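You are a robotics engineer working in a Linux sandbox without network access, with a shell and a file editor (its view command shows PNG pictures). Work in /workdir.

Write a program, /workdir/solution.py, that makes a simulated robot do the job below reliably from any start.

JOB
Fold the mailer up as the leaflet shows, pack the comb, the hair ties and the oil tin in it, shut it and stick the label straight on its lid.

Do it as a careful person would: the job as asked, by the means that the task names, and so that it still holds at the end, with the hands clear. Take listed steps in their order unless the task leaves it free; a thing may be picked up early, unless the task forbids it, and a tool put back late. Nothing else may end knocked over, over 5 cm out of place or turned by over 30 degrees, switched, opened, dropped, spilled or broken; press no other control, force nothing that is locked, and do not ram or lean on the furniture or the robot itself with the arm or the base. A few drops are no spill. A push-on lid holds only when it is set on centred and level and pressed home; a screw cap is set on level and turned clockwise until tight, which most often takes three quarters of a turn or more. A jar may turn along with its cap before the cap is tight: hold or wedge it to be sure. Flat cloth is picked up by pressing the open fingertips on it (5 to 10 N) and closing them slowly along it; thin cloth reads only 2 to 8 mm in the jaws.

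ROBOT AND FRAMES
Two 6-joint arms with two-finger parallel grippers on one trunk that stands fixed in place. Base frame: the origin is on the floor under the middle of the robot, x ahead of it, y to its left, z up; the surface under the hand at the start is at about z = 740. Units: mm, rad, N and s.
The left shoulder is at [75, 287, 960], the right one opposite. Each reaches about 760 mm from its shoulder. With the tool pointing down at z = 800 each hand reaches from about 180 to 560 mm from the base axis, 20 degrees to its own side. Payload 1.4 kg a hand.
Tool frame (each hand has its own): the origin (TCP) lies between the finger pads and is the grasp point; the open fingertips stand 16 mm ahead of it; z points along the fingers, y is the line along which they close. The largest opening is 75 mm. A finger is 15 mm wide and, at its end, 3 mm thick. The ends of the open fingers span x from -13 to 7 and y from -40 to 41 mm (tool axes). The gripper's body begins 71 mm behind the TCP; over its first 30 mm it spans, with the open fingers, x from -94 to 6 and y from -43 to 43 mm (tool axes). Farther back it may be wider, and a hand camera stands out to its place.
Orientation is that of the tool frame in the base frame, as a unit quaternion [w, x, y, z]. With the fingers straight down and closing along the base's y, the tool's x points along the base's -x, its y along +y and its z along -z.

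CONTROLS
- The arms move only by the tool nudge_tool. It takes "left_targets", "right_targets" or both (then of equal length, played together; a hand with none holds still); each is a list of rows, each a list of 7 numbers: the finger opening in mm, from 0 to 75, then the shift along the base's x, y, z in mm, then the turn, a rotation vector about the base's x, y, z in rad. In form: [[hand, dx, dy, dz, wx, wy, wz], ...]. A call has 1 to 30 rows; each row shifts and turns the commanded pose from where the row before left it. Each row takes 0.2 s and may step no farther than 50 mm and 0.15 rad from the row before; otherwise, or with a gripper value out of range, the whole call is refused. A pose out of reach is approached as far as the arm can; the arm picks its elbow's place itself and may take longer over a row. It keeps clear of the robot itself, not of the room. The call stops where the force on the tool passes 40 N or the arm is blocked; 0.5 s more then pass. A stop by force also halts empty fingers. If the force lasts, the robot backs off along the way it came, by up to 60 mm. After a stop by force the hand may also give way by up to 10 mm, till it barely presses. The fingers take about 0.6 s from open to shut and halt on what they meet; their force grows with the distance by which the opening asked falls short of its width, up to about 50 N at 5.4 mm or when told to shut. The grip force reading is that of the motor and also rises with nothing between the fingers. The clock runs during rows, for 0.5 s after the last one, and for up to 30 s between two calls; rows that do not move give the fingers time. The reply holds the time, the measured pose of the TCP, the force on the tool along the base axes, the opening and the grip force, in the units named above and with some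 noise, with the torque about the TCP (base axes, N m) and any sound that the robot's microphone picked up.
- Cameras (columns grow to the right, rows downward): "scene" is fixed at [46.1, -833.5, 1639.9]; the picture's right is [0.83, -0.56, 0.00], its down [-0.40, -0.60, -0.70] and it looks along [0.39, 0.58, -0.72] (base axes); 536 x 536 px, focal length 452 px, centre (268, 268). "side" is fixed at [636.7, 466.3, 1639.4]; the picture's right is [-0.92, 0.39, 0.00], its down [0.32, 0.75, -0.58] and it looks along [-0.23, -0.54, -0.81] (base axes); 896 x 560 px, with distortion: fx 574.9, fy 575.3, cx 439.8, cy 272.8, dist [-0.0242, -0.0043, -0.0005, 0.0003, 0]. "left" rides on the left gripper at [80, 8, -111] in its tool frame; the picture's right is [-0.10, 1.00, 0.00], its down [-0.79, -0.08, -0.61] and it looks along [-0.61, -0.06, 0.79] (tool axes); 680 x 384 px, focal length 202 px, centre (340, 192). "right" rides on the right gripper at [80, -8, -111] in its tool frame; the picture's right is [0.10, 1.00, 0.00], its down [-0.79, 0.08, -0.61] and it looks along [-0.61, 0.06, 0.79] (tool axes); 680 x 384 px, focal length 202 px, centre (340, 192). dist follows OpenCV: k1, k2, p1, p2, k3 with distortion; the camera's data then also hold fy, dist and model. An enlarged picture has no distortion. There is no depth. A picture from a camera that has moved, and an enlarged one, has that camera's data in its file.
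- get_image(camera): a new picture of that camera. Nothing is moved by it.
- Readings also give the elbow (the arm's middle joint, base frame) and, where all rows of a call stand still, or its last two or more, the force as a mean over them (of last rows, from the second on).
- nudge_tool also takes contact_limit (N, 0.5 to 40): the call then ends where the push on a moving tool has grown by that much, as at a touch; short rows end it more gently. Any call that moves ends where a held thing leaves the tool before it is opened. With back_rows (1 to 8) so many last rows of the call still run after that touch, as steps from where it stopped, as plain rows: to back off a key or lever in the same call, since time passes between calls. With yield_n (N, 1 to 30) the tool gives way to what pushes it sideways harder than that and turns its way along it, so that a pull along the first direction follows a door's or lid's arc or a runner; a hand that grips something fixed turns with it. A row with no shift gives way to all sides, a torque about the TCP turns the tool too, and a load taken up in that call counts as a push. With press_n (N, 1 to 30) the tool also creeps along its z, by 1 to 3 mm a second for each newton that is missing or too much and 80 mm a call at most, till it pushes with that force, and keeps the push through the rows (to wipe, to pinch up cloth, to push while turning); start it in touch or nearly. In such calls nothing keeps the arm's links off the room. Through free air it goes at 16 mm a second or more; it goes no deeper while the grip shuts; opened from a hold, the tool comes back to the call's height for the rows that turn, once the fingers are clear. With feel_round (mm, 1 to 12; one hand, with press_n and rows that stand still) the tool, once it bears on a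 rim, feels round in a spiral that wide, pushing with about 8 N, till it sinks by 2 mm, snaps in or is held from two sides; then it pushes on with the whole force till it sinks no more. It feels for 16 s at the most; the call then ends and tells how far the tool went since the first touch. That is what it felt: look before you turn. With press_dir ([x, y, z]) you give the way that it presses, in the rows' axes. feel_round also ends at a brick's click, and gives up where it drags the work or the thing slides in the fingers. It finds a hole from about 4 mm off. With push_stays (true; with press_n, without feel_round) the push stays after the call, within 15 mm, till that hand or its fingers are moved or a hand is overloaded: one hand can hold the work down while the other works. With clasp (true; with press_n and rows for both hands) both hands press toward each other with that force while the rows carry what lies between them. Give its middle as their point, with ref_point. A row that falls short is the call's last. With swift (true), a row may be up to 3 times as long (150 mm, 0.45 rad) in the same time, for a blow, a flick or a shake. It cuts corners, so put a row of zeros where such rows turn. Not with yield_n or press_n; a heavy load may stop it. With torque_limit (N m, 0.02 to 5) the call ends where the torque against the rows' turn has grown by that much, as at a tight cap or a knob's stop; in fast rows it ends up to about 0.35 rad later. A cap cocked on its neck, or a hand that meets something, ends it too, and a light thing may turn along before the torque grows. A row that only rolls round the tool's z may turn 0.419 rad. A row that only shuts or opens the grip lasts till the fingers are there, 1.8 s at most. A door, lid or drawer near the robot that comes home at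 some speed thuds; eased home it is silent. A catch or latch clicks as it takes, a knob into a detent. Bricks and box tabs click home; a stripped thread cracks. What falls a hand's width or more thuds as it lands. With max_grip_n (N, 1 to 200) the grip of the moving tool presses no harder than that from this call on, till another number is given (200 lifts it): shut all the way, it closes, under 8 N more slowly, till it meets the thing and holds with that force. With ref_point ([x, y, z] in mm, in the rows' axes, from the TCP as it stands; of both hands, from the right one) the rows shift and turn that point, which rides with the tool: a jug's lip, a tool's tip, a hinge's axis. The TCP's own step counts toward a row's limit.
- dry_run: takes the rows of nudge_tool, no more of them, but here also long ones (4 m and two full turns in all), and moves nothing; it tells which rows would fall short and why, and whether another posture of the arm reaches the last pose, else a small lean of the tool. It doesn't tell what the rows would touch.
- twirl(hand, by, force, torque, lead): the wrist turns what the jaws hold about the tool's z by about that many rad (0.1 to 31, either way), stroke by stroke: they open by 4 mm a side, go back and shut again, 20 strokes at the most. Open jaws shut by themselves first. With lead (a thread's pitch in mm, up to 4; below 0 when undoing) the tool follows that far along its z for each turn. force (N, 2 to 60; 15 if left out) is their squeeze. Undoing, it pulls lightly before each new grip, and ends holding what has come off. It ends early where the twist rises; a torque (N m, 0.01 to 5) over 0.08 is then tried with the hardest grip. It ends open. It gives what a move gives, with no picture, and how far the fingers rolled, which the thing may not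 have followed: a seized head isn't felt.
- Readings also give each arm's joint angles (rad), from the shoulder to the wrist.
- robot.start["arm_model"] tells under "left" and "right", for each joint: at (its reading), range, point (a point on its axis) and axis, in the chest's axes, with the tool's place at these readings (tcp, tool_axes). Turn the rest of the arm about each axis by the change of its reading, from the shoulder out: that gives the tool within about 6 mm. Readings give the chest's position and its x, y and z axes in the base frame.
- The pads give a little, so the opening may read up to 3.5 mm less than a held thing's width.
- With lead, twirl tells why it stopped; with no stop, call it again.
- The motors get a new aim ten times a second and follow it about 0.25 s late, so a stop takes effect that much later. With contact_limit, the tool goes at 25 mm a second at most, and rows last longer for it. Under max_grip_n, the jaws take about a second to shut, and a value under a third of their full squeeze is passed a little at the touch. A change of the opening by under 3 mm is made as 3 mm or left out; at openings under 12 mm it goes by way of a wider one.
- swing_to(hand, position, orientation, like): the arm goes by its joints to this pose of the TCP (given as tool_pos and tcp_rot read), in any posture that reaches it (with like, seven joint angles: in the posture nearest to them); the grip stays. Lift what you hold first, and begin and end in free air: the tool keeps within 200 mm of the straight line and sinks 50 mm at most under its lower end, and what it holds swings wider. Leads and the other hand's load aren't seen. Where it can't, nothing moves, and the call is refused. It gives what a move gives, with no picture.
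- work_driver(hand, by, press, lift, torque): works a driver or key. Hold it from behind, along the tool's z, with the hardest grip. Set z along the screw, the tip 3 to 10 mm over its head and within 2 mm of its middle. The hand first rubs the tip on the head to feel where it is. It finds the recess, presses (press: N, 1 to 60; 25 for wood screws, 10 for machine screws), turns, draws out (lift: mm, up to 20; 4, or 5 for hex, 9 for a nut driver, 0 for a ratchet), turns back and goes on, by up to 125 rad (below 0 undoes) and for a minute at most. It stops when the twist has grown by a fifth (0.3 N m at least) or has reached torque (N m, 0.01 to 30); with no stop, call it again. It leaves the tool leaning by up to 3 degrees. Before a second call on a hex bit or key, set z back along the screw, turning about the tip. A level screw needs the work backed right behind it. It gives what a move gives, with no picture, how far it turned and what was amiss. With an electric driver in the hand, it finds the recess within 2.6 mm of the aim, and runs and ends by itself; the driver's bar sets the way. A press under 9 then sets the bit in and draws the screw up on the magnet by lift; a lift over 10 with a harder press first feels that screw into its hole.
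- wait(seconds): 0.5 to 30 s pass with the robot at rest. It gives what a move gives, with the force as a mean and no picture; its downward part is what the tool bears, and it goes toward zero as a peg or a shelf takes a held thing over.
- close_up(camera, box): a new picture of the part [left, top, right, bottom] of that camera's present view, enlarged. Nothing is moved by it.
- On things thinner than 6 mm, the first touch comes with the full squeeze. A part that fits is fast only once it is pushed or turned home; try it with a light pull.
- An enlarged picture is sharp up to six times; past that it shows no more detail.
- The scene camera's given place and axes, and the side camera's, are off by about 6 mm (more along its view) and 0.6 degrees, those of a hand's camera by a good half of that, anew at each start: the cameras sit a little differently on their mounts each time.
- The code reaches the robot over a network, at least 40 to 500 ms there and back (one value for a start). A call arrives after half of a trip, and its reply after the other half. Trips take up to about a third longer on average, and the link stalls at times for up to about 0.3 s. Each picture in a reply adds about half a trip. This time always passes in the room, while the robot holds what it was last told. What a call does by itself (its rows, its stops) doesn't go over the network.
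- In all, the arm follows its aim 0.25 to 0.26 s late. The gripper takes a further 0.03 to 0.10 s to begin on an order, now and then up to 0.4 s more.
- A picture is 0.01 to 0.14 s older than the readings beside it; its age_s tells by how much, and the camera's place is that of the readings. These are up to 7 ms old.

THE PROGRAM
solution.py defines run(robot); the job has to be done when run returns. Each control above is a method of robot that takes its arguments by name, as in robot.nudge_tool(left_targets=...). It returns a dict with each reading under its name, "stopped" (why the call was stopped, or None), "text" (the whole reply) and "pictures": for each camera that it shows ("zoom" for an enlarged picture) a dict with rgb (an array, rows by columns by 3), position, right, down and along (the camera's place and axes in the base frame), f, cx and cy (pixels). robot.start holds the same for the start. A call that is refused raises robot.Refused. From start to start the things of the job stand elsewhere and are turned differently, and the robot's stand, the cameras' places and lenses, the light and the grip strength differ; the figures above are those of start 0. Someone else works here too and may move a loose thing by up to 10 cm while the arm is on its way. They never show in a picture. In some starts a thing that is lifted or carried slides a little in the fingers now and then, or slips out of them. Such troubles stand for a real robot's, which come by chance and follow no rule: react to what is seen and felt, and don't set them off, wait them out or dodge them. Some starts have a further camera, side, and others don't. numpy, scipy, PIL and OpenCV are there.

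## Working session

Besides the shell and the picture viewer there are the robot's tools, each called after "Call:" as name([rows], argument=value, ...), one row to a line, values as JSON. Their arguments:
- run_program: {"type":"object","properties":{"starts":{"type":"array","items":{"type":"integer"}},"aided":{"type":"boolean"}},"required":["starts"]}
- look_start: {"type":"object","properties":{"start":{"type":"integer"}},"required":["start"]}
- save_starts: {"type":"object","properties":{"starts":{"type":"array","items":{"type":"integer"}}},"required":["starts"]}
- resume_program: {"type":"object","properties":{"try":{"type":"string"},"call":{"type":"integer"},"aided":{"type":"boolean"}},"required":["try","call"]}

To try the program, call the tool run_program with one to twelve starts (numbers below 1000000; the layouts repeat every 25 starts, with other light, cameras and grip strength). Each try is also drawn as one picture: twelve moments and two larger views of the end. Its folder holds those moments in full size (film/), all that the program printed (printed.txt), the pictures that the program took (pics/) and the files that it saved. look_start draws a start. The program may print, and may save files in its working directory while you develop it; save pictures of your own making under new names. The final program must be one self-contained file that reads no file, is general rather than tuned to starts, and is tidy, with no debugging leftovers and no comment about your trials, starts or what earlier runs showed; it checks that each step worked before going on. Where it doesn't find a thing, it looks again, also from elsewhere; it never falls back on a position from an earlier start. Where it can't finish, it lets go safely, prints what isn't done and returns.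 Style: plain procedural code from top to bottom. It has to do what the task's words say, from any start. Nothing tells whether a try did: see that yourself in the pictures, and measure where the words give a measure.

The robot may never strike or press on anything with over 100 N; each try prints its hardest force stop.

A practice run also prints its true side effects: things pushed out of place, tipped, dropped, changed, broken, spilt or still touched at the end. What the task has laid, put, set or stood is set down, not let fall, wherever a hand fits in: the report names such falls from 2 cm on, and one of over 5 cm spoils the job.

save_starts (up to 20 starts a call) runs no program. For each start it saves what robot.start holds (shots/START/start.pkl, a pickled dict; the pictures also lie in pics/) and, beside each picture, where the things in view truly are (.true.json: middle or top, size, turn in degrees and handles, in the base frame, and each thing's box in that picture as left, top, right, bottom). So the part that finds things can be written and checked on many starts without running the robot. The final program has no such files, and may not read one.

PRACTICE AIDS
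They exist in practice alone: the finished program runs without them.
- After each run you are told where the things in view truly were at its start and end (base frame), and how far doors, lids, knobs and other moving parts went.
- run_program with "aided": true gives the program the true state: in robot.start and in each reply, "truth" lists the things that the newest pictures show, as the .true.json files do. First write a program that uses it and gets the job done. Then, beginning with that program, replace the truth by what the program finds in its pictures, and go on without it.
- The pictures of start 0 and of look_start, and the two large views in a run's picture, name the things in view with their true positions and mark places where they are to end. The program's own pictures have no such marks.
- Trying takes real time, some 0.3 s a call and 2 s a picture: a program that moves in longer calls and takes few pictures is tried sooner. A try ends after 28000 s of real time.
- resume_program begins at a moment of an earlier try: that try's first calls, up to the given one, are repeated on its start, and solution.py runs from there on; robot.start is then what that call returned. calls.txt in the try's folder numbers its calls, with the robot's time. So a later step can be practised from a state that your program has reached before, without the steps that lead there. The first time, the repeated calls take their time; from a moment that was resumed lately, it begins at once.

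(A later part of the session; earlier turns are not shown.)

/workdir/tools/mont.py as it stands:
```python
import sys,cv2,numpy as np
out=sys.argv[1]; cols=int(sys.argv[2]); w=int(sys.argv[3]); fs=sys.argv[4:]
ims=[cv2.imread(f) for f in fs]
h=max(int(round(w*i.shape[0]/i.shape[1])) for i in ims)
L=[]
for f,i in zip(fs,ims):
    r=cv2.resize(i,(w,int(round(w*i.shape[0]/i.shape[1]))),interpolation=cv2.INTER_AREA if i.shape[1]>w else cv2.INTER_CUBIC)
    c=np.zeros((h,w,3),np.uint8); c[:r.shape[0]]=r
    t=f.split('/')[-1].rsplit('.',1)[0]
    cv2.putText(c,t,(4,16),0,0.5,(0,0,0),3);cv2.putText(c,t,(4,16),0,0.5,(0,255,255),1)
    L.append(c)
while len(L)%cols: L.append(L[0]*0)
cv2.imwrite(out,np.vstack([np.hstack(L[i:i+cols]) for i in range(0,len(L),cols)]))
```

```bash
cd /workdir; cat dev/s1.py
```

```text
REST={'left':way(T(Rz(-20)@DOWN,(300,330,960))),'right':way(T(Rz(20)@DOWN,(280,-300,960)))}
def slide(B1,pl,pr,N=5,cams=(120,240),az=90):
    B=S['B']; P=dict(left=pl,right=pr)
    def at(B,h,z,F=(0,0,0)): s=SIDE[h]; return hand(WORLD,pt(B,(*P[h],z))-(0,0,TABLE),lean(az*s,15),toward(cams[s>0]),0,push=F)
    def drag(h,t):
        Ba,Bb=mix(B,B1,t-0.05,np.zeros(3)),mix(B,B1,t,np.zeros(3))
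        return at(Bb,h,3,0.7*N*unit(pt(Bb,(*P[h],0))-pt(Ba,(*P[h],0)))-(0,0,N))
    swing(**{h:at(B,h,90) for h in HANDS})
    move(12,2,**{h:[at(B,h,6),at(B,h,3,(0,0,-N))] for h in HANDS})
    move(8,3,**{h:[drag(h,t) for t in np.linspace(0,1,6)] for h in HANDS})
    S['B']=B1
    move(15,0,**{h:[at(B1,h,4),at(B1,h,100)] for h in HANDS})
    S['B']=truthB(); say(S['B'][:3,3],TRUTH['mailer']['yaw'])
def anchor(h,F,p,z,x,w=0,force=15):
    g=hand(F,(*p,3),z,x,w); swing(**{h:shifted(g,(0,0,80))})
    move(15,0,**{h:shifted(g,(0,0,7))}); move(3,1,**{h:[g,dict(g,push=A(0,0,-force))]}); rep('anchor',h)
def look(tag=''):
    S['B']=truthB(); S['bends']=true_bends(); return S['B']
def lever(h,F,edge,out,x,top,N=12,G=13):
    """One finger bears on the card, the other takes the edge by friction, and the hand rolls about the first."""
    f=-toward(out); p=A(edge)+67*f[:2]
    def at(l,w=75,push=N): return hand(F,(*(p-f[:2]*(75-max(w,60))/2),3),lean(out,l),toward(x),w,finger=f,push=(0,0,-push))
    g=at(-5.5,75,0)
    swing(**{h:shifted(g,(0,0,50))}); move(12,2,**{h:shifted(g,(0,0,11))}); trim(h)
    move(3,0,**{h:[g,at(-5.5),at(-4.5)]})
    move(3,4,dict(max_grip_n=G),**{h:[dict(at(-4.5),w=w) for w in range(72,44,-3)]}); w=S['r'][h+'_width']; rep('shut',h)
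    move(1,1,dict(max_grip_n=G),**{h:dict(at(1,w),w=0)}); w=S['r'][h+'_width']; rep('slow',h)
    if w>40: move(5,1,dict(max_grip_n=G),**{h:dict(at(top,w),w=0)})
    held=S['r'][h+'_width']>40
    if held: hold(7)
    rep('rolled',h); w=min(75,S['r'][h+'_width']+8); grip(h,w,200,0)
    move(8,0,**{h:[way(mix(aim(h),g['G'],0.15,g['pivot']),w,pivot=g['pivot']),shifted(g,(0,0,50),w=75)]}); rep('up',h)
    return held
CREASE=0.021
def hinge(name):
    """The crease's length, and its place and outward direction on the flat blank."""
    _,at,out,poly=PANELS[name]; along=poly@A(out[1],-out[0]); return np.ptp(along),A(at),A(out)
def against(B,name,bends,p,angle,z,x,rest=0,w=0,finger=None):
    """The waypoint that holds a panel at this angle, with the tips on its outer face at p."""
    length,at,out=hinge(name); F=panel_frame(name,{**bends,name:angle})
    force=CREASE*length*np.clip(angle-rest,0,0.4*angle+8.4)/((A(p)-at)@out)
    return hand(B,pt(F,(*p,-2.5)),z,x,w,finger,F[:3,2]*force)
def sprung(angle): return 0.59*angle
def hold(seconds): take(S['robot'].wait(seconds=seconds))
def overbend(h,B,name,p,plan,cam,rest,top,press=0,secs=8):
    plan=A(plan)
    def at(a,rest,extra=0):
        az,tilt=(np.interp(a,plan[:,0],plan[:,i]) for i in (1,2))
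        g=against(B,name,{},p,a,lean(az,tilt),toward(az+cam),rest)
        return dict(g,push=g['push']-A(0,0,extra+0.5*np.linalg.norm(g['push'])*np.clip((a-60)/30,0,1)))
    move(6,1,**{h:[at(a,rest) for a in np.linspace(plan[0,0],top,9)]}); rep('top',h)
    if press: move(6,2,**{h:at(top+4,rest,press)}); rep('press',h)
    hold(secs); rep('held',h)
    rest=sprung(top)
    move(10,1,**{h:[at(a,rest) for a in np.linspace(top,rest-15,7)[1:]]}); rep('back',h)
def tpose(n):
    t=TRUTH[n]; return S['off']@T(Rz(t['yaw']),(*t['centre'][:2],740))
def carry(n,width,to,tilt,yaw):
    h='left'
    for _ in range(2):
        F=tpose(n); az=0 if F[0,0]>0 else 180
        if n=='oil tin': F=T(Rz(-10),F[:3,3]); az=0
        g=hand(F,(0,0,5),lean(az,tilt),toward(az+180),75)
        swing(left=shifted(g,(0,0,90)))
    move(12,3,left=g); grip(h,0,15,6); rep('got',h)
    rise(70,20,h); p=hand(T(Rz(yaw),(*to,740)),(0,0,4),lean(0,tilt),toward(180),0)
    move(left=shifted(p,(0,0,70))); move(10,2,left=p); grip(h,75); rise(90,25,h)
def lift_off(*hands,by=70):
    move(8,0,**{h:way(T(None,(0,0,4))@aim(h)) for h in hands}); rise(by,20,*hands)
def station(x,y,yaw): return T(Rz(yaw),(x,y,TABLE))
def between(B0,B1,t): return mix(B0,B1,np.clip(t,0,1),np.zeros(3))
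def raise_front():
    for i in range(3):
        if lever('left',look(),(0,-124),-90,180,46): break
    anchor('left',look(),(50,40),lean(-50,30),toward(180),0,18); B=look()
    def f(p): return hand(B,p,lean(85,30),toward(-5),0)
    def g(a,rest=24): return against(B,'front',{},(78,-116),a,lean(85,30+a/9),toward(-5),rest)
    swing(right=f((78,-129,70))); move(10,1,right=[f((78,-129,18)),f((78,-117,18))]); rep('under','right')
    for a in (40,60,80,100): move(6,1,right=[g(a-10),g(a)]); rep('push %d'%a,'right')
    hold(4); move(10,0,right=[g(a,60) for a in (80,60,45)]+[f((78,-125,35)),f((85,-125,100))]); lift_off('left'); swing(right=REST['right']); rep('off','right')
    mark('A2')
    finish_front()
def finish_front():
    h='left'; B=look(); B1=station(340,70,-42); B2=station(365,50,-55)
    def p(B,a,w=0,r=40,down=0): g=hand(B@panel_frame('front',{'front':a}),(25,-59-r,1.5),(0,1,0),(-1,0,0),w); return dict(g,push=A(0,0,-down))
    swing(left=p(B,60,50,105)); move(10,2,left=p(B,60,50)); rep('round',h); grip(h,0,200,3); rep('pinch',h)
    S['B']=B1
    move(8,1,left=[p(between(B,B1,(a-60)/50),a,down=max(0,a-90)/12) for a in (75,90,105,120,135)]); rep('135',h)
    move(5,2,left=p(B1,146,down=7)); rep('146',h); hold(7); rep('held',h)
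    S['B']=B2
    move(8,2,left=[p(B1,135,down=3),p(B1,115,down=1),p(B1,90),p(B2,88)]); rep('back',h)
    grip(h,40,200,1); move(15,0,left=p(B2,88,40,110)); rep('off',h)
def wall(F,w=0,down=0,up=0):
    """Holds the front wall near the end that is away from the work."""
    return shifted(hand(F@T(None,(0,-59,0))@T(Rx(2)),(-58,0,42),lean(0,22),toward(180),w),(0,0,up),push=A(0,0,-down))
def take_wall(h):
    F=mirror(look(),-SIDE[h]); swing(**{OTHER[h]:REST[OTHER[h]]}); swing(**{h:wall(F,44,up=60)}); move(12,2,**{h:wall(F,44)}); grip(h,0,200,2); rep('wall',h)
def leave_wall(h):
    move(8,0,**{h:way(aim(h))}); grip(h,36,200,1); move(15,0,**{h:way(aim(h)@T(None,(0,0,-50)))})
def drag(h,B1,down=0):
    B=look(); move(12,2,**{h:[wall(mirror(between(B,B1,t),-SIDE[h]),up=1) for t in (0.25,0.5,0.75,1)]}); S['B']=B1
    if down: move(8,2,**{h:wall(mirror(B1,-SIDE[h]),down=down)})
    rep('dragged',h)
def tipped(F,angle,edge): return F@T(None,(-edge,0,0))@T(Ry(-angle))@T(None,(edge,0,0))
def raise_back():
    h='left'; take_wall('right'); drag('right',station(345,55,-52)); F=mirror(look(),-1); U=tipped(F,8,150)
    def pinch(F,th,phi,tw,w=0,out=0): return hand(F@panel_frame(('wing',1),{'back':th,('wing',1):phi}),(120+out,193,1.5),Rz(tw)@A(-1,0,0),Rz(tw)@A(0,-1,0),w)
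    move(8,1,right=wall(U)); rep('tipped','right')
    g=hand(U,(122,193,4),lean(180,73),toward(-90),40)
    swing(left=shifted(g,F[:3,0]*50+(0,0,60))); move(12,2,left=[shifted(g,F[:3,0]*45+(0,0,8)),g]); rep('round',h); grip(h,0,15,3); rep('pinch',h)
    move(8,1,right=wall(F),left=pinch(F,8,22,0)); rep('down',h); leave_wall('right')
    anchor('right',look(),(-58,20),lean(152,36),toward(-5),0,22); F=mirror(look(),-1)
    def pull(th,phi,tw,rest=0):
        g=pinch(F,th,phi,tw); M=F@panel_frame('back',{'back':th})
        return dict(g,push=M[:3,2]*np.clip((th-rest)*0.06,0,2.6),pivot=pt(np.linalg.inv(g['G'])@M,(120,124,1.5)))
    for k in ((30,16,0),(45,10,7),(60,5,15),(75,0,22),(90,-2,28)): move(8,1,left=pull(*k)); rep('pull %d'%k[0],h)
    hold(5); rep('raised',h)
    move(8,1,left=[pull(70,2,20,50),pull(50,6,10,50)]); grip(h,30,200,1); move(10,1,left=pinch(F,50,6,10,30,60)); rep('let go',h); lift_off('right',by=90)
    need('back wall',30,70); mark('B2')
    finish_back()
def finish_back():
    h='left'
    anchor('right',look(),(199,-8),lean(0,0),toward(-90),58,25); B=look()
    move(15,0,left=[hand(B,p,lean(az,t),toward(az-90),0) for p,az,t in (((-190,150,60),-10,65),((-170,140,24),-10,62))])
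    move(10,1,left=[hand(B,p,lean(az,t),toward(az-90)-(0,0,dip),0) for p,az,t,dip in (((-110,130,24),-25,62,.2),((-50,118,28),-38,65,.45),((20,104,32),-47,66,.45))]); rep('under',h)
    plan=A((45,-47,66,.45),(60,-48,64,.3),(75,-50,60,.1),(90,-50,55,0),(110,-45,45,0),(130,-45,35,0),(150,-45,25,0))
    def g(a,rest=44,down=0):
        az,tilt,dip=(np.interp(a,plan[:,0],plan[:,i]) for i in (1,2,3))
        g=against(B,'back',{},(20,116),a,lean(az,tilt),toward(az-90)-(0,0,dip),rest)
        return dict(g,push=g['push']-A(0,0,down+np.interp(a,(60,90,120),(0,1.2,0))))
    for a in (60,80,100,120,139): move(6,1,left=[g(a-10),g(a,down=max(0,a-110)/12)]); rep('push %d'%a,h)
    move(6,2,left=g(143,down=12)); rep('press',h); z0=pt(here(h),TIP)[2]
    for down in np.arange(14,22,0.7):
        move(6,2,left=g(143,down=down)); rep('press %d'%down,h)
        if z0-pt(here(h),TIP)[2]>5.3: break
    move(6,1,left=g(148,down=5)); rep('ease',h); hold(5); rep('held',h); hold(7); rep('held',h)
    move(10,1,left=[g(a,88) for a in (135,120,100,85,70)]); rep('back',h)
    move(15,0,left=hand(B,(-150,140,60),lean(-25,60),toward(-115),0)); rise(120,30,h); lift_off('right'); rep('done',h)
    look(); swing(**REST); need('back wall',82,95); need('front wall',80,95)
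WALLS={'front':88,'back':86}
EARS={'back':(42,22,((-22,192,64,-60),(5,192,64,-63),(25,190,63,-70),(45,187,62,-70),(65,180,62,-60),(85,170,62,-45),(105,160,56,-30),(125,150,50,-30),(145,140,50,-42))),
      'back2':(42,22,((-22,190,62,-48),(5,190,62,-48),(25,182,57,-48),(45,172,52,-46),(65,162,50,-45),(85,160,50,-32),(105,160,50,-30),(125,150,50,-30),(145,150,55,-30))),
      'front':(40,34,((-30,160,40,-15),(10,162,42,-13),(45,170,45,-7),(80,180,45,0),(115,185,45,4),(150,190,42,7)))}
def slant(az,tilt,roll):
    """Pointing direction and camera side: at no roll the camera hangs under the hand."""
    z=lean(az,tilt); return z,rot(z*np.radians(roll))@lean(az,tilt-90)
def fold_ear(h,n):
    F=mirror(look(),SIDE[h]); r,u,plan=EARS[n+'2' if n=='back' and h=='left' else n]; plan=A(plan)
    def f(a,rest=0,out=0,up=0):
        g=against(F,(n+' ear',1),WALLS,(95+r+out,(59+u)*(1 if n=='back' else -1)),a,*slant(*(np.interp(a,plan[:,0],plan[:,i]) for i in (1,2,3))),rest)
        return shifted(g,(0,0,up),push=g['push'])
    def lift(a): return np.interp(a,(-10,40,90,130),(0,6,4,-3)) if n=='back' else 0
    a0=plan[0,0]
    swing(**{h:f(a0-6,out=28)}); move(12,1,**{h:f(a0)}); rep('at',h)
    for a in (25,45,65,90,120,141): move(7,1,**{h:[f(b,up=lift(b)) for b in (a-12,a)]}); rep('%s %d'%(n,a),h)
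    hold(7); rep('held',h)
    move(7,1,**{h:[f(a,88,up=z if n=='back' else 0) for a,z in ((130,-8),(110,-13),(92,-13))]}); rep('down',h)
    move(10,0,**{h:[f(72,88,up=-8),shifted(f(72,88),F[:3,0]*25+(0,0,10))]}); S['bends'][n+' ear',SIDE[h]]=88; rep('off',h)
CURL=((8,8,50,12),(20,25,50,12),(35,45,42,12),(50,60,25,25),(65,70,5,60),(78,85,0,75),(86,105,0,75),(88,122,0,66))
def roll_side(h,first):
    o=OTHER[h]; F=mirror(look(),SIDE[h]); R=Rx(27)
    def f(a,b,t,w):
        bends={('outer',1):a,('top',1):b/2,('inner',1):b/2}; M=panel_frame(('inner',1),bends)
        return hand(F,pt(M,(218,-26,-2)),R@lean(180,t),R@toward(-90),w,(-1,0,1),M[:3,2]*min(2.5,b/50))
    move(8,1,**{o:wall(tipped(F,8.5,100))}); rep('tipped',o)
    g=f(*CURL[0]); swing(**{h:shifted(g,F[:3,0]*35+(0,0,40))}); move(12,2,**{h:[shifted(g,F[:3,0]*30),g]}); rep('under',h)
    move(8,1,**{o:wall(F,down=12)}); rep('down',h); F=mirror(look(),SIDE[h])
    for k in CURL[1:]: move(6,1,**{h:f(*k)}); rep('curl %d %d'%k[:2],h)
    need(('left' if h=='left' else 'right')+' outer wall',80,95); mark('L'+h[0]); lock_side(h,first)
def lock_side(h,first):
    o=OTHER[h]; F=mirror(S['B'],SIDE[h]); R=Rx(24)
    def lid(y): return hand(F,(-116,y,135),lean(0,25),toward(-90))
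    def f(w,z,down=4): return hand(F,(100,-20,z),R@lean(0,0),R@toward(-90),w,(1,0,0),(0,0,-down))
    if first: leave_wall(o); look(); swing(**{o:lid(125)}); move(8,1,**{o:[lid(70),lid(55)]}); rep('nudged',o)
    F=mirror(look(),SIDE[h]); move(5,1,**{h:f(45,48,0)}); rep('a',h)
    for w,z in ((32,48),(29,41),(26,34),(23,28),(20,23),(17,19),(14,15),(14,9)): move(2,1,**{h:f(w,z)}); rep('w%d z%d'%(w,z),h)
    for _ in range(2): grip(h,0,200,3); rep('squeezed',h); grip(h,14,200,2); rep('eased',h)
    move(3,1,**{h:f(14,14,0)}); grip(h,30,200,2); rep('open',h); rise(75,15,h); S['bends'].update({(n,SIDE[h]):90 for n in ('outer','top','inner')})
    press_side(h)
    if first: move(10,0,**{o:lid(110)})
    else: leave_wall(o)
def press_side(h):
    F=mirror(look(),SIDE[h])
    def top(z,f=0): return hand(F,(91,-20,z),Rx(27)@lean(180,35),toward(-90),0,push=(0,0,-f))
    move(15,0,**{h:top(95)}); move(8,2,**{h:top(76)}); move(3,2,**{h:[top(70,1),top(68,17)]}); rep('pressed',h); hold(2)
    move(8,1,**{h:[top(70),top(110)]}); rep('off',h)
def clear_wing(h):
    F=mirror(look(),SIDE[h])
    def f(y,x=135): return hand(F,(x,y,138),lean(125,55),toward(-60),0)
    swing(**{h:f(20,150)}); move(8,2,**{h:[f(45),f(76)]}); S['all']=1; rep('wing back',h); hold(5); rep('held',h)
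    move(8,1,**{h:[f(45),f(30,160)]}); rep('off',h); hold(3); rep('later',h); S['all']=0
```

```bash
cd /workdir; cat dev/s2.py dev/e13.py dev/dbg.py tools/mk.sh tools/out.sh tools/blob.py
```

```text
GOODS={'comb':(40,(0,3),0),'hair ties':(48,(30,-13),5),'oil tin':(52,(-42,-14),6)}
def pick(n):
    h='left'; F=tpose(n); radial=np.degrees(np.arctan2(F[1,3]-300,F[0,3]-60))
    if n=='oil tin': F=T(Rz(radial+40),F[:3,3])
    elif F[:3,0]@toward(radial)<0: F=F@T(Rz(180))
    g=hand(F,(2,0,7),lean(0,24),toward(180),75)
    swing(left=shifted(g,(0,0,80))); move(12,3,left=g); trim(h); grip(h,0,15,6); rep('got '+n,h); rise(70,20,h)
def pack(n):
    h='left'; width,(x,y),roll=GOODS[n]; pick(n); B=look()
    def at(y,z,roll,w=None,push=0): return dict(hand(B,(x+2,y,z),Rx(-roll)@lean(0,24),toward(180),push=(0,0,-push)),w=w)
    swing(left=at(-5,130,0)); move(12,1,left=[at(-5,80,0),at(y,40,roll)]); move(5,2,left=[at(y,12,roll),at(y,10,roll,push=2)]); rep('set',h)
    grip(h,width+7,200,2); rep('open',h); move(6,1,left=at(y,32,roll))
    if n=='comb':
        move(8,3,left=at(-26,32,8,0)); move(6,1,left=at(-26,11,8)); move(5,2,left=[at(-16,11,4),at(17,11,-10)]); rep('pushed',h); move(8,0,left=at(5,25,-5))
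    move(15,0,left=[at(-5,80,0),at(-5,130,0)]); t=np.linalg.inv(look())@tpose(n); say(n,t[:2,3],np.degrees(np.arctan2(t[1,0],t[0,0])),TRUTH[n]['centre'])
UP={'front':90,'back':90,'lid':-1}
def crease(h,name,p,z,x,top,seconds):
    """Pinches a panel and bends it about its crease."""
    F=mirror(look(),SIDE[h])
    def f(a,w=0,out=0): return hand(F@panel_frame(name,{**UP,name:a}),A(*p,1.5)-unit(z)*out,z,x,w)
    swing(**{h:f(0,44,55)}); move(10,2,**{h:f(0,44)}); grip(h,0,200,2); rep('pinch',h)
    move(9,2,**{h:[f(a) for a in np.linspace(0,top,8)[1:]]}); rep('bent',h); hold(seconds); rep('held',h)
    move(12,1,**{h:[f(a) for a in np.linspace(top,0.58*top,4)[1:]]}); grip(h,30,200,1); move(14,0,**{h:f(0.58*top,30,55)}); rep('off',h)
def fold_wing(h):
    name='wing',1; crease(h,name,(125,193),(-.87,-.5,0),(0,-1,0),100,5); F=mirror(look(),SIDE[h])
    def f(a,w,out=0,force=0):
        M=panel_frame(name,{**UP,name:a})
        return hand(F,pt(M,(131,188,-1))+(out,0,0),lean(180,68),toward(0),w,(0,-1,0),M[:3,2]*force)
    swing(**{h:f(55,60,45)}); move(10,1,**{h:f(55,60,8)}); rep('at',h)
    for a,w,force in ((70,60,1),(90,60,2),(110,58,2.5),(130,50,2.5),(145,38,2)): move(6,1,**{h:f(a,w,0,force)}); rep('sweep %d'%a,h)
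    move(3,3,**{h:f(162,22,0,1)}); rep('flat',h); hold(7); rep('held',h)
    move(8,1,**{h:[f(150,40),f(125,54),f(100,60),f(85,60,10),f(85,60,50)]}); S['bends']['wing',SIDE[h]]=95; rep('off',h)
def strip(F,z,force=0,out=0): return hand(F,(91+out,-14,z),Rx(35)@lean(180,33),toward(-90),0,push=(0,0,-force))
def pin(o):
    F=mirror(look(),SIDE[o])
    swing(**{o:strip(F,110,0,10)}); move(8,2,**{o:strip(F,76)}); move(3,2,**{o:[strip(F,70,1),strip(F,68,22)]}); rep('anchor',o)
def shut(h):
    o=OTHER[h]; F=mirror(look(),SIDE[h])
    def f(lid,flap,b,a,over,off,force,down=0):
        bends={**UP,'lid':lid,'flap':flap}; L=panel_frame('lid',bends); M=panel_frame('flap',bends)
        rear=pt(L,(5,238.6-a,-over)); front=pt(M,(5,238.6+b,-off)); y=unit(rear-front)
        return hand(F,front,np.cross(y,(1,0,0))*.8-(.6,0,0),(1,0,0),min(75,np.linalg.norm(rear-front)),-y,M[:3,2]*force-(0,0,down))
    swing(**{h:shifted(f(0,52,38,10,22,8,0),(0,0,40))}); move(10,1,**{h:f(0,52,38,10,22,4,0)}); rep('at',h)
    for k in ((15,64,38,15,16,0,1.2),(26,80,38,22,12,0,2.8),(34,98,38,28,8,0,4.2),(38,113,38,30,6,0,5)): move(4,2,**{h:f(*k)}); rep('shut %d %d'%k[:2],h)
    hold(4)
    for k in ((52,114,38,30,4,0,4.6),(61,114,38,30,2,0,4.6),(67,112,38,30,0,0,4.4)): move(4,2,**{h:f(*k)}); rep('shut %d %d'%k[:2],h)
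    mark('in')
    for k in ((72,102,30,30,0,14,0,1),(80,95,30,30,0,30,0,2)): move(4,2,**{h:f(*k)}); rep('shut %d %d'%k[:2],h)
    G=mirror(S['B'],SIDE[o]); move(8,0,**{o:[strip(G,70),strip(G,110,0,30)]})
    move(4,2,**{h:[f(90,90,30,30,0,34,0,3),f(90,90,30,30,0,34,0,12)]}); rep('home',h); hold(8); rep('held',h)
    lift_off(h); rep('off',h); hold(8); rep('later',h)
def lab(tag):
    t=TRUTH['label']; say(tag,{k:v for k,v in t.items() if k not in('name','size')},S['r']['right_width'],pt(here('right'),TIP),S['r']['right_ft_force'])
def steps():
    h='right'; L=tpose('label'); az=50
    def f(back,up,w): return hand(L,A(-12,-24,75+up)-toward(az)*back,lean(az,57),toward(az+90),w)
    swing(left=way(T(Rz(40)@DOWN,(260,480,960))))
    swing(right=f(30,5,34)); move(8,2,right=f(0,0,34)); trim(h); lab('round'); zoom('scene',pt(L,(0,-20,75)),70); zoom('side',pt(L,(0,-20,75)),70)
    grip(h,0,200,3); lab('pinch'); zoom('side',pt(L,(0,-20,75)),70)
    move(5,1,right=f(3,20,0)); lab('lift'); zoom('side',pt(L,(0,-20,85)),70)
    move(8,1,right=f(0,90,0)); lab('up'); zoom('side',pt(L,(0,-10,150)),70); zoom('scene',pt(L,(0,-10,150)),70); shot('right'); mark('L')
def run(robot):
    resume(robot,BLOB); S['late']=1; steps(); dump()
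np.set_printoptions(suppress=True,linewidth=200,precision=1)
LOG=[]; TRACE=[]; TRUTH={}
def say(*a):
    with open('out.txt','a') as f: print('%d/%.0f'%(S.get('calls',0),S['r']['clock']),*[np.round(x,1) if isinstance(x,(np.ndarray,float)) else x for x in a],file=f)
def note(r):
    S['calls']=S.get('calls',0)+1
    for t in r.get('truth') or []: TRUTH[t['name']]=dict(t,at=S['calls'])
    if r.get('stopped'): say('STOPPED',r['stopped'][:200])
    for l in r['text'].split('\n'):
        if re.search('click|sound|heard|thud',l): say('SOUND',l[:200],[k for k in r if 'sound' in k])
    x=[l for l in r['text'].split('\n') if l and not l.startswith(('clock','left_','right_','chest','stops so far','stopped in','left joints','right joints','truth'))]
    if x and 'left_width' in r:
        say('TEXT',x); S['bad']=S.get('bad',0)+1
        if S['bad']>8: dump(); raise SystemExit
def short(n): return ''.join(w[0] for w in n.split()[1:]) if n!='mailer lid' else 'lid'
def angles(): return ' '.join(('%s%s%.*f'%(short(n),'=' if t['at']==S['calls'] else '~',int(abs(t['now'])<3),t['now'])) for n,t in sorted(TRUTH.items()) if 'now' in t and not (S.get('late') and abs(t['now']-90)<5 and re.search('ear|er wall|top',n)) and abs(t['now'])>(0.2 if 'outer' in n else 2) and (t['at']==S['calls'] or S.get('all')))
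def truthB():
    t=TRUTH['mailer']; return S['off']@T(Rz(t['yaw']),(*t['centre'][:2],740))
def rep(tag,h,finger=None):
    I=np.linalg.inv(S['B']); p=TIP; t=I@truthB() if 'mailer' in TRUTH else np.eye(4)
    say(tag,h[0],pt(I@here(h),p).round().astype(int),'e',(pt(I@here(h),p)-pt(I@aim(h),p)).round().astype(int),'F',(I[:3,:3]@A(S['r'][h+'_ft_force'])).round().astype(int),'w',S['r'][h+'_width'],round(S['r'][h+'_finger_force']),'o',(pt(I@here(OTHER[h]),p)-pt(I@aim(OTHER[h]),p)).round().astype(int),'B',A(t[0,3],t[1,3],np.degrees(np.arctan2(t[1,0],t[0,0]))).round().astype(int),angles())
def shot(cam,box=None,tag=''):
    r=S['robot'].close_up(camera=cam,box=[int(v) for v in box]) if box is not None else S['robot'].get_image(camera=cam)
    note(r); p=r['pictures']['zoom' if box is not None else cam]
    LOG.append(dict(cam=cam,tag=tag,p=p,r={k:v for k,v in S['r'].items() if k.startswith(('left_','right_','clock'))},truth=r.get('truth'),lead={h:ARM[h]['lead'].copy() for h in HANDS}))
    return p
def zoom(cam,P,rad,tag=''):
    p=S['pics'][cam]; u,z=proj(p,cam_T(p),A(P)); r=rad*p['f']/z; H,Wd=p['rgb'].shape[:2]
    return shot(cam,[max(0,u[0]-r),max(0,u[1]-r),min(Wd,u[0]+r),min(H,u[1]+r)],tag)
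def both(tag=''):
    for c in ('scene','side'): zoom(c,pt(S['B'],(0,0,60)),260,tag)
def need(name,lo,hi):
    t=TRUTH['mailer '+name]
    if not lo<=t['now']<=hi and t['at']>S['calls']-10: say('NEED',name,t['now']); both(); dump(); raise SystemExit
def mark(name):
    say('MARK',name)
    st={k:v for k,v in S.items() if k not in('robot','r','pics')}
    pics={c:dict(p,rgb=np.zeros(p['rgb'].shape[:2]+(0,))) for c,p in S['pics'].items()}
    pickle.dump((ARM,st,TRUTH,pics),open('mark_%s.pkl'%name,'wb'))
def resume(robot,blob):
    import base64
    arm,st,tr,pics=pickle.loads(base64.b64decode(blob)); ARM.update(arm); [(ARM[h].setdefault('lost',False),ARM[h].setdefault('twist',twists(ARM[h]))) for h in HANDS]; S.update(st,robot=robot,r=robot.start,pics=pics); TRUTH.update(tr); world22()
def dump(): pickle.dump(LOG,open('log.pkl','wb'))
def begin22(robot):
    setup(robot); S['pics']=robot.start['pictures']; S['calls']=-1; note(robot.start); S['B']=B0
    for h in HANDS: ARM[h]['cal']=A(CAL[h])
    S['off']=np.eye(4); S['off']=B0@np.linalg.inv(truthB()); world22()
def world22():
    F=T(Rz(-96),(412,-304,740)); S['blocks']=[(F,(-60,-45,0),(60,105,78)),(F,(-200,140,0),(200,300,330))]; S.setdefault('bends',{})
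def key(n):
    w=n.split()[1:]; s={'left':-1,'right':1}.get(w[0]); n=' '.join(w[1:] if s else w)
    n={'front wall':'front','back wall':'back','tuck flap':'flap','outer wall':'outer','inner wall':'inner','wall top':'top','lid wing':'wing'}.get(n,n)
    return (n,s) if s else n
def true_bends(): return {key(n):t['now'] for n,t in TRUTH.items() if 'now' in t}
cd /workdir; cat dev/kin.py dev/vis0.py dev/box.py dev/mot.py dev/cal22.py dev/dbg.py "$@" > solution.py; python3 -m py_compile solution.py
cd /workdir; d=$(ls -d runs/* | tail -1); echo $d; cut -c1-${1:-230} $d/out.txt | sed 's/  */ /g; s/\[ /[/g'; ls $d/pics/*zoom.png >/dev/null 2>&1 && python3 tools/mont.py view/a.png ${2:-4} ${3:-420} $(ls $d/pics/*zoom.png | tail -${4:-8})
import sys,base64,glob
d=glob.glob(f'/workdir/runs/{int(sys.argv[1]):03d}_*')[0]
open('/workdir/dev/blob.py','w').write('BLOB=%r\n'%base64.b64encode(open(f'{d}/mark_{sys.argv[2]}.pkl','rb').read()).decode())
print(d,[l for l in open(d+'/out.txt') if 'MARK '+sys.argv[2] in l])
```

```bash
cd /workdir; sed -i 's/toward(az+90),w)/toward(az-90),w)/' dev/e13.py; tools/mk.sh dev/blob.py dev/s1.py dev/s2.py dev/e13.py; cat dev/vis0.py dev/cal22.py dev/e10.py tools/mock.py tools/t14.py tools/t21.py
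```

```text
HALF=[(0,297),(63,297),(76,292),(82,283),(83.2,275),(83.2,239),(88,239),(88,231),(144,212),(144,174),(134,157),(119,139),(105,130),(88,126),(88,124),(96,124),(96,122),(127,120),(150.5,106),(150.5,67),(146,62),(146,60.5),(165,60.5),(165,58),(234.5,53),(234.5,-53),(165,-58),(165,-60.5),(146,-60.5),(146,-62),(150.5,-67),(150.5,-106),(127,-120),(96,-122),(96,-124),(10,-124),(7,-117),(0,-114)]
OUT=A(HALF+[(-x,y) for x,y in HALF[-2:0:-1]])
def cam_T(p): return T(A([p['right'],p['down'],p['along']]).T,p['position'])
def proj(p,C,P):
    d=(P-C[:3,3])@C[:3,:3]; z=np.maximum(d[...,2],1e-3)
    return np.stack([p['cx']+p['f']*d[...,0]/z,p['cy']+p['f']*d[...,1]/z],-1),d[...,2]
def samp(img,uv):
    return cv2.remap(img,(uv[...,0]-0.5).astype('f4'),(uv[...,1]-0.5).astype('f4'),cv2.INTER_LINEAR,borderMode=cv2.BORDER_REPLICATE)
def outline_pts(step=4):
    P=[];N=[]
    for a,b in zip(OUT,np.roll(OUT,-1,0)):
        L=np.linalg.norm(b-a)
        if L<9: continue
        t=(b-a)/L
        for s in np.arange(2.5,L-2,step): P.append(a+t*s); N.append([-t[1],t[0]])
    return np.c_[P,np.full(len(P),3.)],np.c_[N,np.zeros(len(N))]
def fit_cam(p,C,ranges=(25,12,6,3,3)):
    """camera pose in the mailer frame"""
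    rgb=p['rgb'].astype('f4'); H,W=rgb.shape[:2]
    P,N=outline_pts()
    for rg in ranges:
        uv,z=proj(p,C,P); uv2,_=proj(p,C,P+N*0.5)
        tv,_=proj(p,C,P+np.cross([0,0,1],N)*0.5); t=tv-uv; t/=np.linalg.norm(t,axis=1)[:,None]+1e-9
        n=np.c_[t[:,1],-t[:,0]]; n*=np.sign(((uv2-uv)*n).sum(1))[:,None]
        s=np.arange(-rg-3,rg+3.1,0.5)
        prof=samp(rgb,uv[:,None]+n[:,None]*s[None,:,None])
        B=prof[...,2]; g=B[:,:-4]-B[:,4:]; sc=s[2:-2]
        ins=np.roll(prof,3,1)[:,2:-2]; outs=np.roll(prof,-5,1)[:,2:-2]
        good=(ins[...,0]>ins[...,1]*1.08)&(ins[...,2]>0.55*ins[...,0])&(outs[...,2]<0.6*outs[...,0])
        g=np.where(good,g,0); k=g.argmax(1); i=np.arange(len(k))
        ok=(z>20)&(uv[:,0]>3)&(uv[:,0]<W-3)&(uv[:,1]>3)&(uv[:,1]<H-3)&(g[i,k]>15)&(k>2)&(k<len(sc)-3)
        G=B[:,:-4]-B[:,4:]; kk=np.clip(k,2,len(sc)-3); w=np.maximum(np.stack([G[i,kk+j] for j in(-2,-1,0,1,2)],1)-0.5*G[i,kk][:,None],0)
        off=sc[kk]+(w*A(-1,-.5,0,.5,1)).sum(1)/(w.sum(1)+1e-6)
        tgt=uv+n*off[:,None]
        from scipy.optimize import least_squares
        def res(x):
            return ((proj(p,C@T(rot(x[3:]/200),x[:3]),P[ok])[0]-tgt[ok])*n[ok]).sum(1)
        r=least_squares(res,np.zeros(6),loss='cauchy',f_scale=max(0.5,rg/6)); C=C@T(rot(r.x[3:]/200),r.x[:3])
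    return C,ok.sum(),np.median(np.abs(r.fun)),P[ok],r.fun
CAL={'left': [-1.443, 0.894, 0.428, -0.131, -0.229, 2.407, 1.111, 1.517, -0.011, 0.25, -1.145, 0.11, -3.05, -1.251, -3.697, 0.156, 0.091, 0.117], 'right': [1.348, 0.831, 0.395, -4.236, -0.164, -1.247, -1.111, -1.517, 4.627, -0.195, -0.676, 0.102, 0.797, 1.324, 5.583, 0.112, 0.198, 0.084]}
B0=A([[0.3907, 0.92052, 0.0, 319.90088], [-0.92052, 0.3907, 0.0, 3.24493], [0.0, 0.0, 1.0, 740.0], [0.0, 0.0, 0.0, 1.0]])
def run(robot):
    begin22(robot)
    swing(right=REST['right'])
    carry('hair ties',48,(330,520),0,30); carry('oil tin',52,(220,470),0,30); carry('comb',40,(490,490),30,20)
    slide(T(Rz(-50),(375,50,740)),(-110,20),(110,-20))
    swing(right=REST['right']); mark('A')
    raise_front(); mark('B')
    raise_back(); mark('C')
    shift(T(Rz(-90),(350,70,740))); swing(right=REST['right']); mark('D')
    ears('left'); lift_off('right'); swing(**REST); both(); mark('E')
    dump()
exec(open('/workdir/tools/off.py').read())
import sys
exec(open('/workdir/dev/s1.py').read())
np.set_printoptions(suppress=True,linewidth=200,precision=0)
W=dict(j=(99,),plat=999,arm=999,link=999,e=0)
PART=['body']*3+['stalk']*2+['cam']+['motor']*2+['link']*7
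def play(tracks,rest=2,**k):
    for h,t in tracks.items():
        a=ARM[h]; Q=A([x[0] for x in t]); m=np.degrees(np.minimum(Q-a['lo'],a['hi']-Q)).min(0)
        W['j']=min(W['j'],(round(m.min()),h[0],int(m.argmin())+1))
        a.update(q=Q[-1],qd=Q[-1],w=t[-1][1],push=t[-1][2],pivot=t[-1][3]); S['r'][h+'_width']=max(t[-1][1],50 if k.get('max_grip_n',200)<20 else 2.5)
        C,r=spheres(h,Q,a['w']); o=OTHER[h]; D,s=spheres(o,ARM[o]['q'][None],ARM[o]['w'])
        W['plat']=min(W['plat'],(np.hypot(np.maximum(C[...,0]-157,0),np.maximum(C[...,2]-845,0))-r).min())
        W['arm']=min(W['arm'],((np.linalg.norm(C[:,:,None]-D[0],axis=-1)-s).min(-1)-r).min())
        for n,(M,lo,hi) in [(n,(S['B']@panel_frame(n,S['bends']),(*p[3].min(0),0),(*p[3].max(0),3))) for n,p in PANELS.items()]+[('block',b) for b in S['blocks']]+[('table',(np.eye(4),(-999,-999,0),(1999,999,740)))]:
            L=(C-M[:3,3])@M[:3,:3]; d=(np.linalg.norm(L-np.clip(L,lo,hi),axis=-1)-r)[:,10:].min(0)
            if d.min()<W['link']: W['link']=d.min(); W['what']='%s/%s'%(PART[d.argmin()],n)
    return True
def rep(tag,h,*a):
    print('%-12s'%tag,h[0],np.degrees(ARM[h]['q']),'j%s plat %d arm %d link %d %s'%(W['j'],W['plat'],W['arm'],W['link'],W.get('what'))); W.update(j=(99,),plat=999,arm=999,link=999)
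def look(*a): return S['B']
def hold(*a): pass
def mark(*a): pass
def need(*a): pass
def both(*a): pass
def trim(*a): pass
def dump(): pass
def init(st,bends):
    S['B']=station(*st); S['bends']=dict(bends); F=T(Rz(-96),(412,-304,740)); S['blocks']=[(F,(-60,-45,0),(60,105,78)),(F,(-200,140,0),(200,300,330))]
    for h in HANDS: q,e=solve(h,REST[h]['G']); ARM[h].update(q=q,qd=q)
from mock import *
import mock
mock.shot=mock.zoom=lambda *a:0
mock.TRUTH={'comb':dict(centre=(494,479,0),yaw=19),'hair ties':dict(centre=(332,512,0),yaw=29),'oil tin':dict(centre=(222,462,0),yaw=0)}; S['off']=np.eye(4)
init((363,-82,-91),{'front':89,'back':90,**{(n,s):90 for s in (1,-1) for n in ('back ear','front ear','outer','top','inner')}})
S['r']['text']=''
exec(open('/workdir/dev/s2.py').read()+open('/workdir/dev/e13.py').read(),mock.__dict__); mock.steps()
from mock import *
import mock
mock.say=lambda *a:0
for s in range(25):
    t=truth(s); 
    if 'label' not in t: print(s,'none'); continue
    l=t['label']; L=T(Rz(l['yaw']),(*l['centre'][:2],740)); out=[]
    lf=t.get('leaflet'); 
    for h in HANDS:
        best=[]
        for az in range(0,181,15):
            sc=[]
            for cam in (1,-1):
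                m=99
                for back in (0,35):
                    init0=None
                    g=hand(L,A(-18*np.cos(np.radians(az)),-27,75)-lean(az,57)*back,lean(az,57),toward(az+90*cam),30)
                    q,e=solve(h,g['G']); a=ARM[h]; C,r=spheres(h,q[None],30)
                    pl=(np.hypot(np.maximum(C[...,0]-157,0),np.maximum(C[...,2]-845,0))-r).min()
                    m=min(m,np.degrees(np.minimum(q-a['lo'],a['hi']-q)).min() if e<1 else -9,pl/2)
                sc.append(m)
            best.append('%3d'%max(sc) if max(sc)>0 else '  .')
        out.append(''.join(best))
    print('%2d'%s,A(l['centre'][:2]),l['yaw'],'|'.join(out))
```

Call:
resume_program(try="061_start22", call=430, aided=true)

```text
start 22: the program ran to its end; ended at 1174 s after 15 calls; force stops 0; side effects: kit label is still touched; picture: runs/064_start22/film.png
truly, at the start (base frame, mm): mailer middle [313.0, -4.0, 741.0], turned -68.0 degrees; comb middle [619.0, 320.0, 748.0], turned 14.0 degrees; mailer inside top [317.0, -2.0, 743.0], turned -68.0 degrees; hair ties middle [435.0, 397.0, 748.0], turned 43.0 degrees; oil tin middle [360.0, 240.0, 749.0], turned -49.0 degrees; label middle [412.0, -304.0, 815.0], turned -96.0 degrees; mailer front wall middle [228.0, -37.0, 741.0], turned to 0.0 degrees (shut 90.0, open 0.0); mailer left inner wall middle [239.0, 184.0, 741.0], turned to 0.0 degrees (shut 90.0, open 0.0); mailer left back ear middle [352.0, 142.0, 741.0], turned to 0.0 degrees (shut 90.0, open 0.0); mailer left wall top middle [252.0, 152.0, 741.0], turned to 0.0 degrees (shut 90.0, open 0.0); mailer right front ear middle [274.0, -149.0, 741.0], turned to -0.0 degrees (shut 90.0, open 0.0); mailer left outer wall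 middle [265.0, 118.0, 741.0], turned to -0.0 degrees (shut 90.0, open 0.0); mailer left front ear middle [185.0, 76.0, 741.0], turned to -0.0 degrees (shut 90.0, open 0.0); mailer right outer wall middle [362.0, -125.0, 741.0], turned to -0.0 degrees (shut 90.0, open 0.0); mailer left lid wing middle [442.0, 167.0, 741.0], turned to 0.0 degrees (shut 90.0, open 0.0); mailer back wall middle [399.0, 30.0, 741.0], turned to -0.0 degrees (shut 90.0, open 0.0)
truly, at the end (base frame, mm): mailer middle [389.0, -34.0, 741.0], turned -62.0 degrees; label middle [402.0, -301.0, 883.0], turned -105.0 degrees; label feeder middle [454.0, -308.0, 777.0], turned -96.0 degrees; mailer right wall top middle [434.0, -118.0, 806.0], turned to 94.1 degrees (shut 90.0, open 0.0); mailer right front ear middle [405.0, -134.0, 773.0], turned to 89.5 degrees (shut 90.0, open 0.0); mailer right outer wall middle [436.0, -121.0, 774.0], turned to 89.6 degrees (shut 90.0, open 0.0); mailer right inner wall middle [433.0, -115.0, 774.0], turned to 85.2 degrees (shut 90.0, open 0.0); mailer right lid wing middle [429.0, -106.0, 780.0], turned to 101.0 degrees (shut 90.0, open 0.0); mailer front wall middle [337.0, -63.0, 774.0], turned to 89.2 degrees (shut 90.0, open 0.0); mailer tuck flap middle [339.0, -61.0, 773.0], turned to 88.5 degrees (shut 90.0, open 0.0); mailer lid middle [389.0, -34.0, 804.0], turned to 91.1 degrees (shut 90.0, open 0.0); mailer back wall middle [440.0, -7.0, 774.0], turned to 91.2 degrees (shut 90.0, open 0.0); leaflet middle [682.0, -284.0, 873.0], turned -95.0 degrees; mailer left wall top middle [344.0, 49.0, 806.0], turned to 92.2 degrees (shut 90.0, open 0.0); mailer left inner wall middle [346.0, 46.0, 774.0], turned to 87.1 degrees (shut 90.0, open 0.0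); mailer left outer wall middle [342.0, 52.0, 774.0], turned to 89.6 degrees (shut 90.0, open 0.0)
truly, parts that move: mailer front wall turns from 90 (shut) to 0 (open) degrees: 0 at the start, 0 to 89.2 on the way, 89.2 at the end; mailer left inner wall turns from 90 (shut) to 0 (open) degrees: 0 at the start, 0 to 87.1 on the way, 87.1 at the end; mailer left back ear turns from 90 (shut) to 0 (open) degrees: 0 at the start, 0 to 0 on the way, 0 at the end; mailer left wall top turns from 90 (shut) to 0 (open) degrees: 0 at the start, 0 to 92.2 on the way, 92.2 at the end; mailer right front ear turns from 90 (shut) to 0 (open) degrees: -0 at the start, -0 to 89.5 on the way, 89.5 at the end; mailer left outer wall turns from 90 (shut) to 0 (open) degrees: -0 at the start, -0 to 89.6 on the way, 89.6 at the end; mailer left front ear turns from 90 (shut) to 0 (open) degrees: -0 at the start, -0 to -0 on the way, -0 at the end; mailer right outer wall turns from 90 (shut) to 0 (open) degrees: -0 at the start, -0 to 89.6 on the way, 89.6 at the end
```

```bash
cd /workdir; tools/out.sh 360 3 520 6
```

```text
runs/064_start22
435/1166 round {'centre': [412.0, -304.0, 815.0], 'yaw': -96.0, 'tilt': 0, 'foot_top_z': [815.0, 816.0], 'at': 435} 34.0 [400.8 -281.6 814.6] [-1.0, -0.8, -2.5]
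438/1168 pinch {'centre': [416.0, -304.0, 825.0], 'yaw': -98.0, 'tilt': 8, 'foot_top_z': [815.0, 836.0], 'at': 438} 0.2 [406.5 -280.3 824. ] [-0.8, 2.3, 0.9]
440/1170 lift {'centre': [407.0, -306.0, 829.0], 'yaw': -104.0, 'tilt': 19, 'foot_top_z': [814.0, 844.0], 'at': 440} 0.2 [400. -279.4 832.4] [0.5, 0.1, -1.4]
442/1173 up {'centre': [402.0, -301.0, 883.0], 'yaw': -105.0, 'tilt': 36, 'foot_top_z': [854.0, 912.0], 'at': 442} 0.2 [398.7 -280.9 900.4] [-0.4, 0.2, -2.0]
445/1173 MARK L
```

View /workdir/view/a.png

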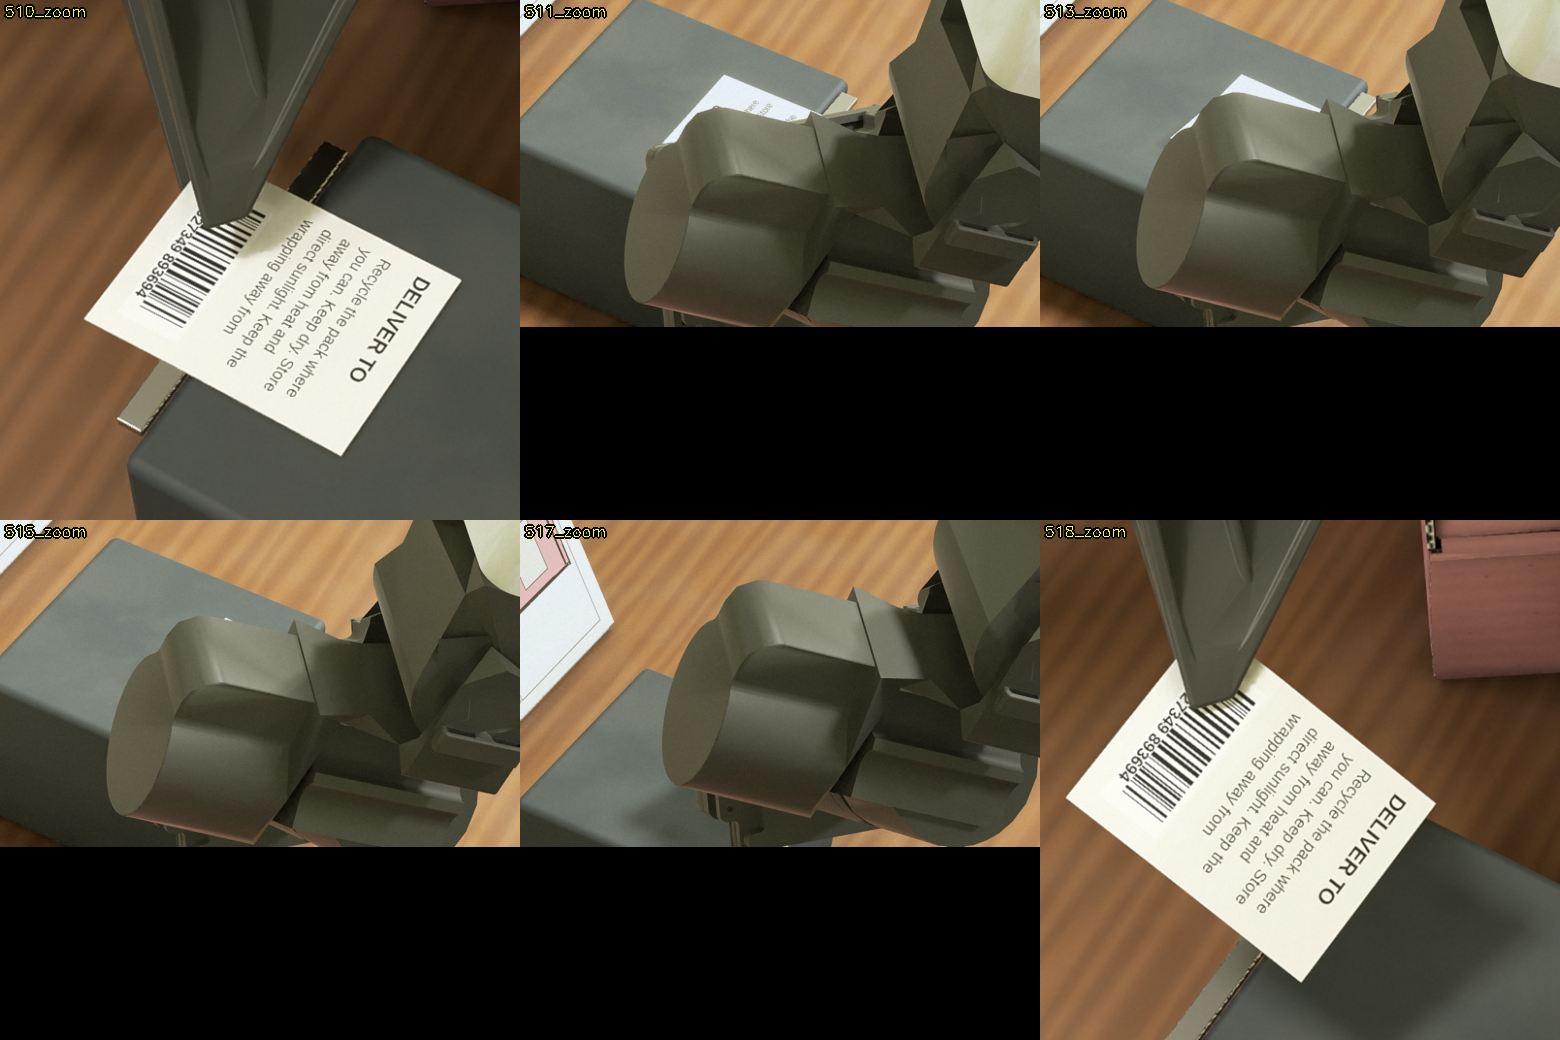

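```bash
cd /workdir; ls runs/064_start22 runs/064_start22/film; python3 -c "
from PIL import Image
im=Image.open('runs/064_start22/film.png'); print(im.size)"
```

```text
runs/064_start22:
calls.txt
film
film.png
log.pkl
mark_L.pkl
out.txt
pics
printed.txt
solution.py

runs/064_start22/film:
00_1152s.png
01_1152s.png
02_1152s.png
03_1152s.png
04_1152s.png
05_1152s.png
06_1174s.png
07_1174s.png
08_1174s.png
09_1174s.png
10_1174s.png
11_1174s.png
(1280, 1000)
```

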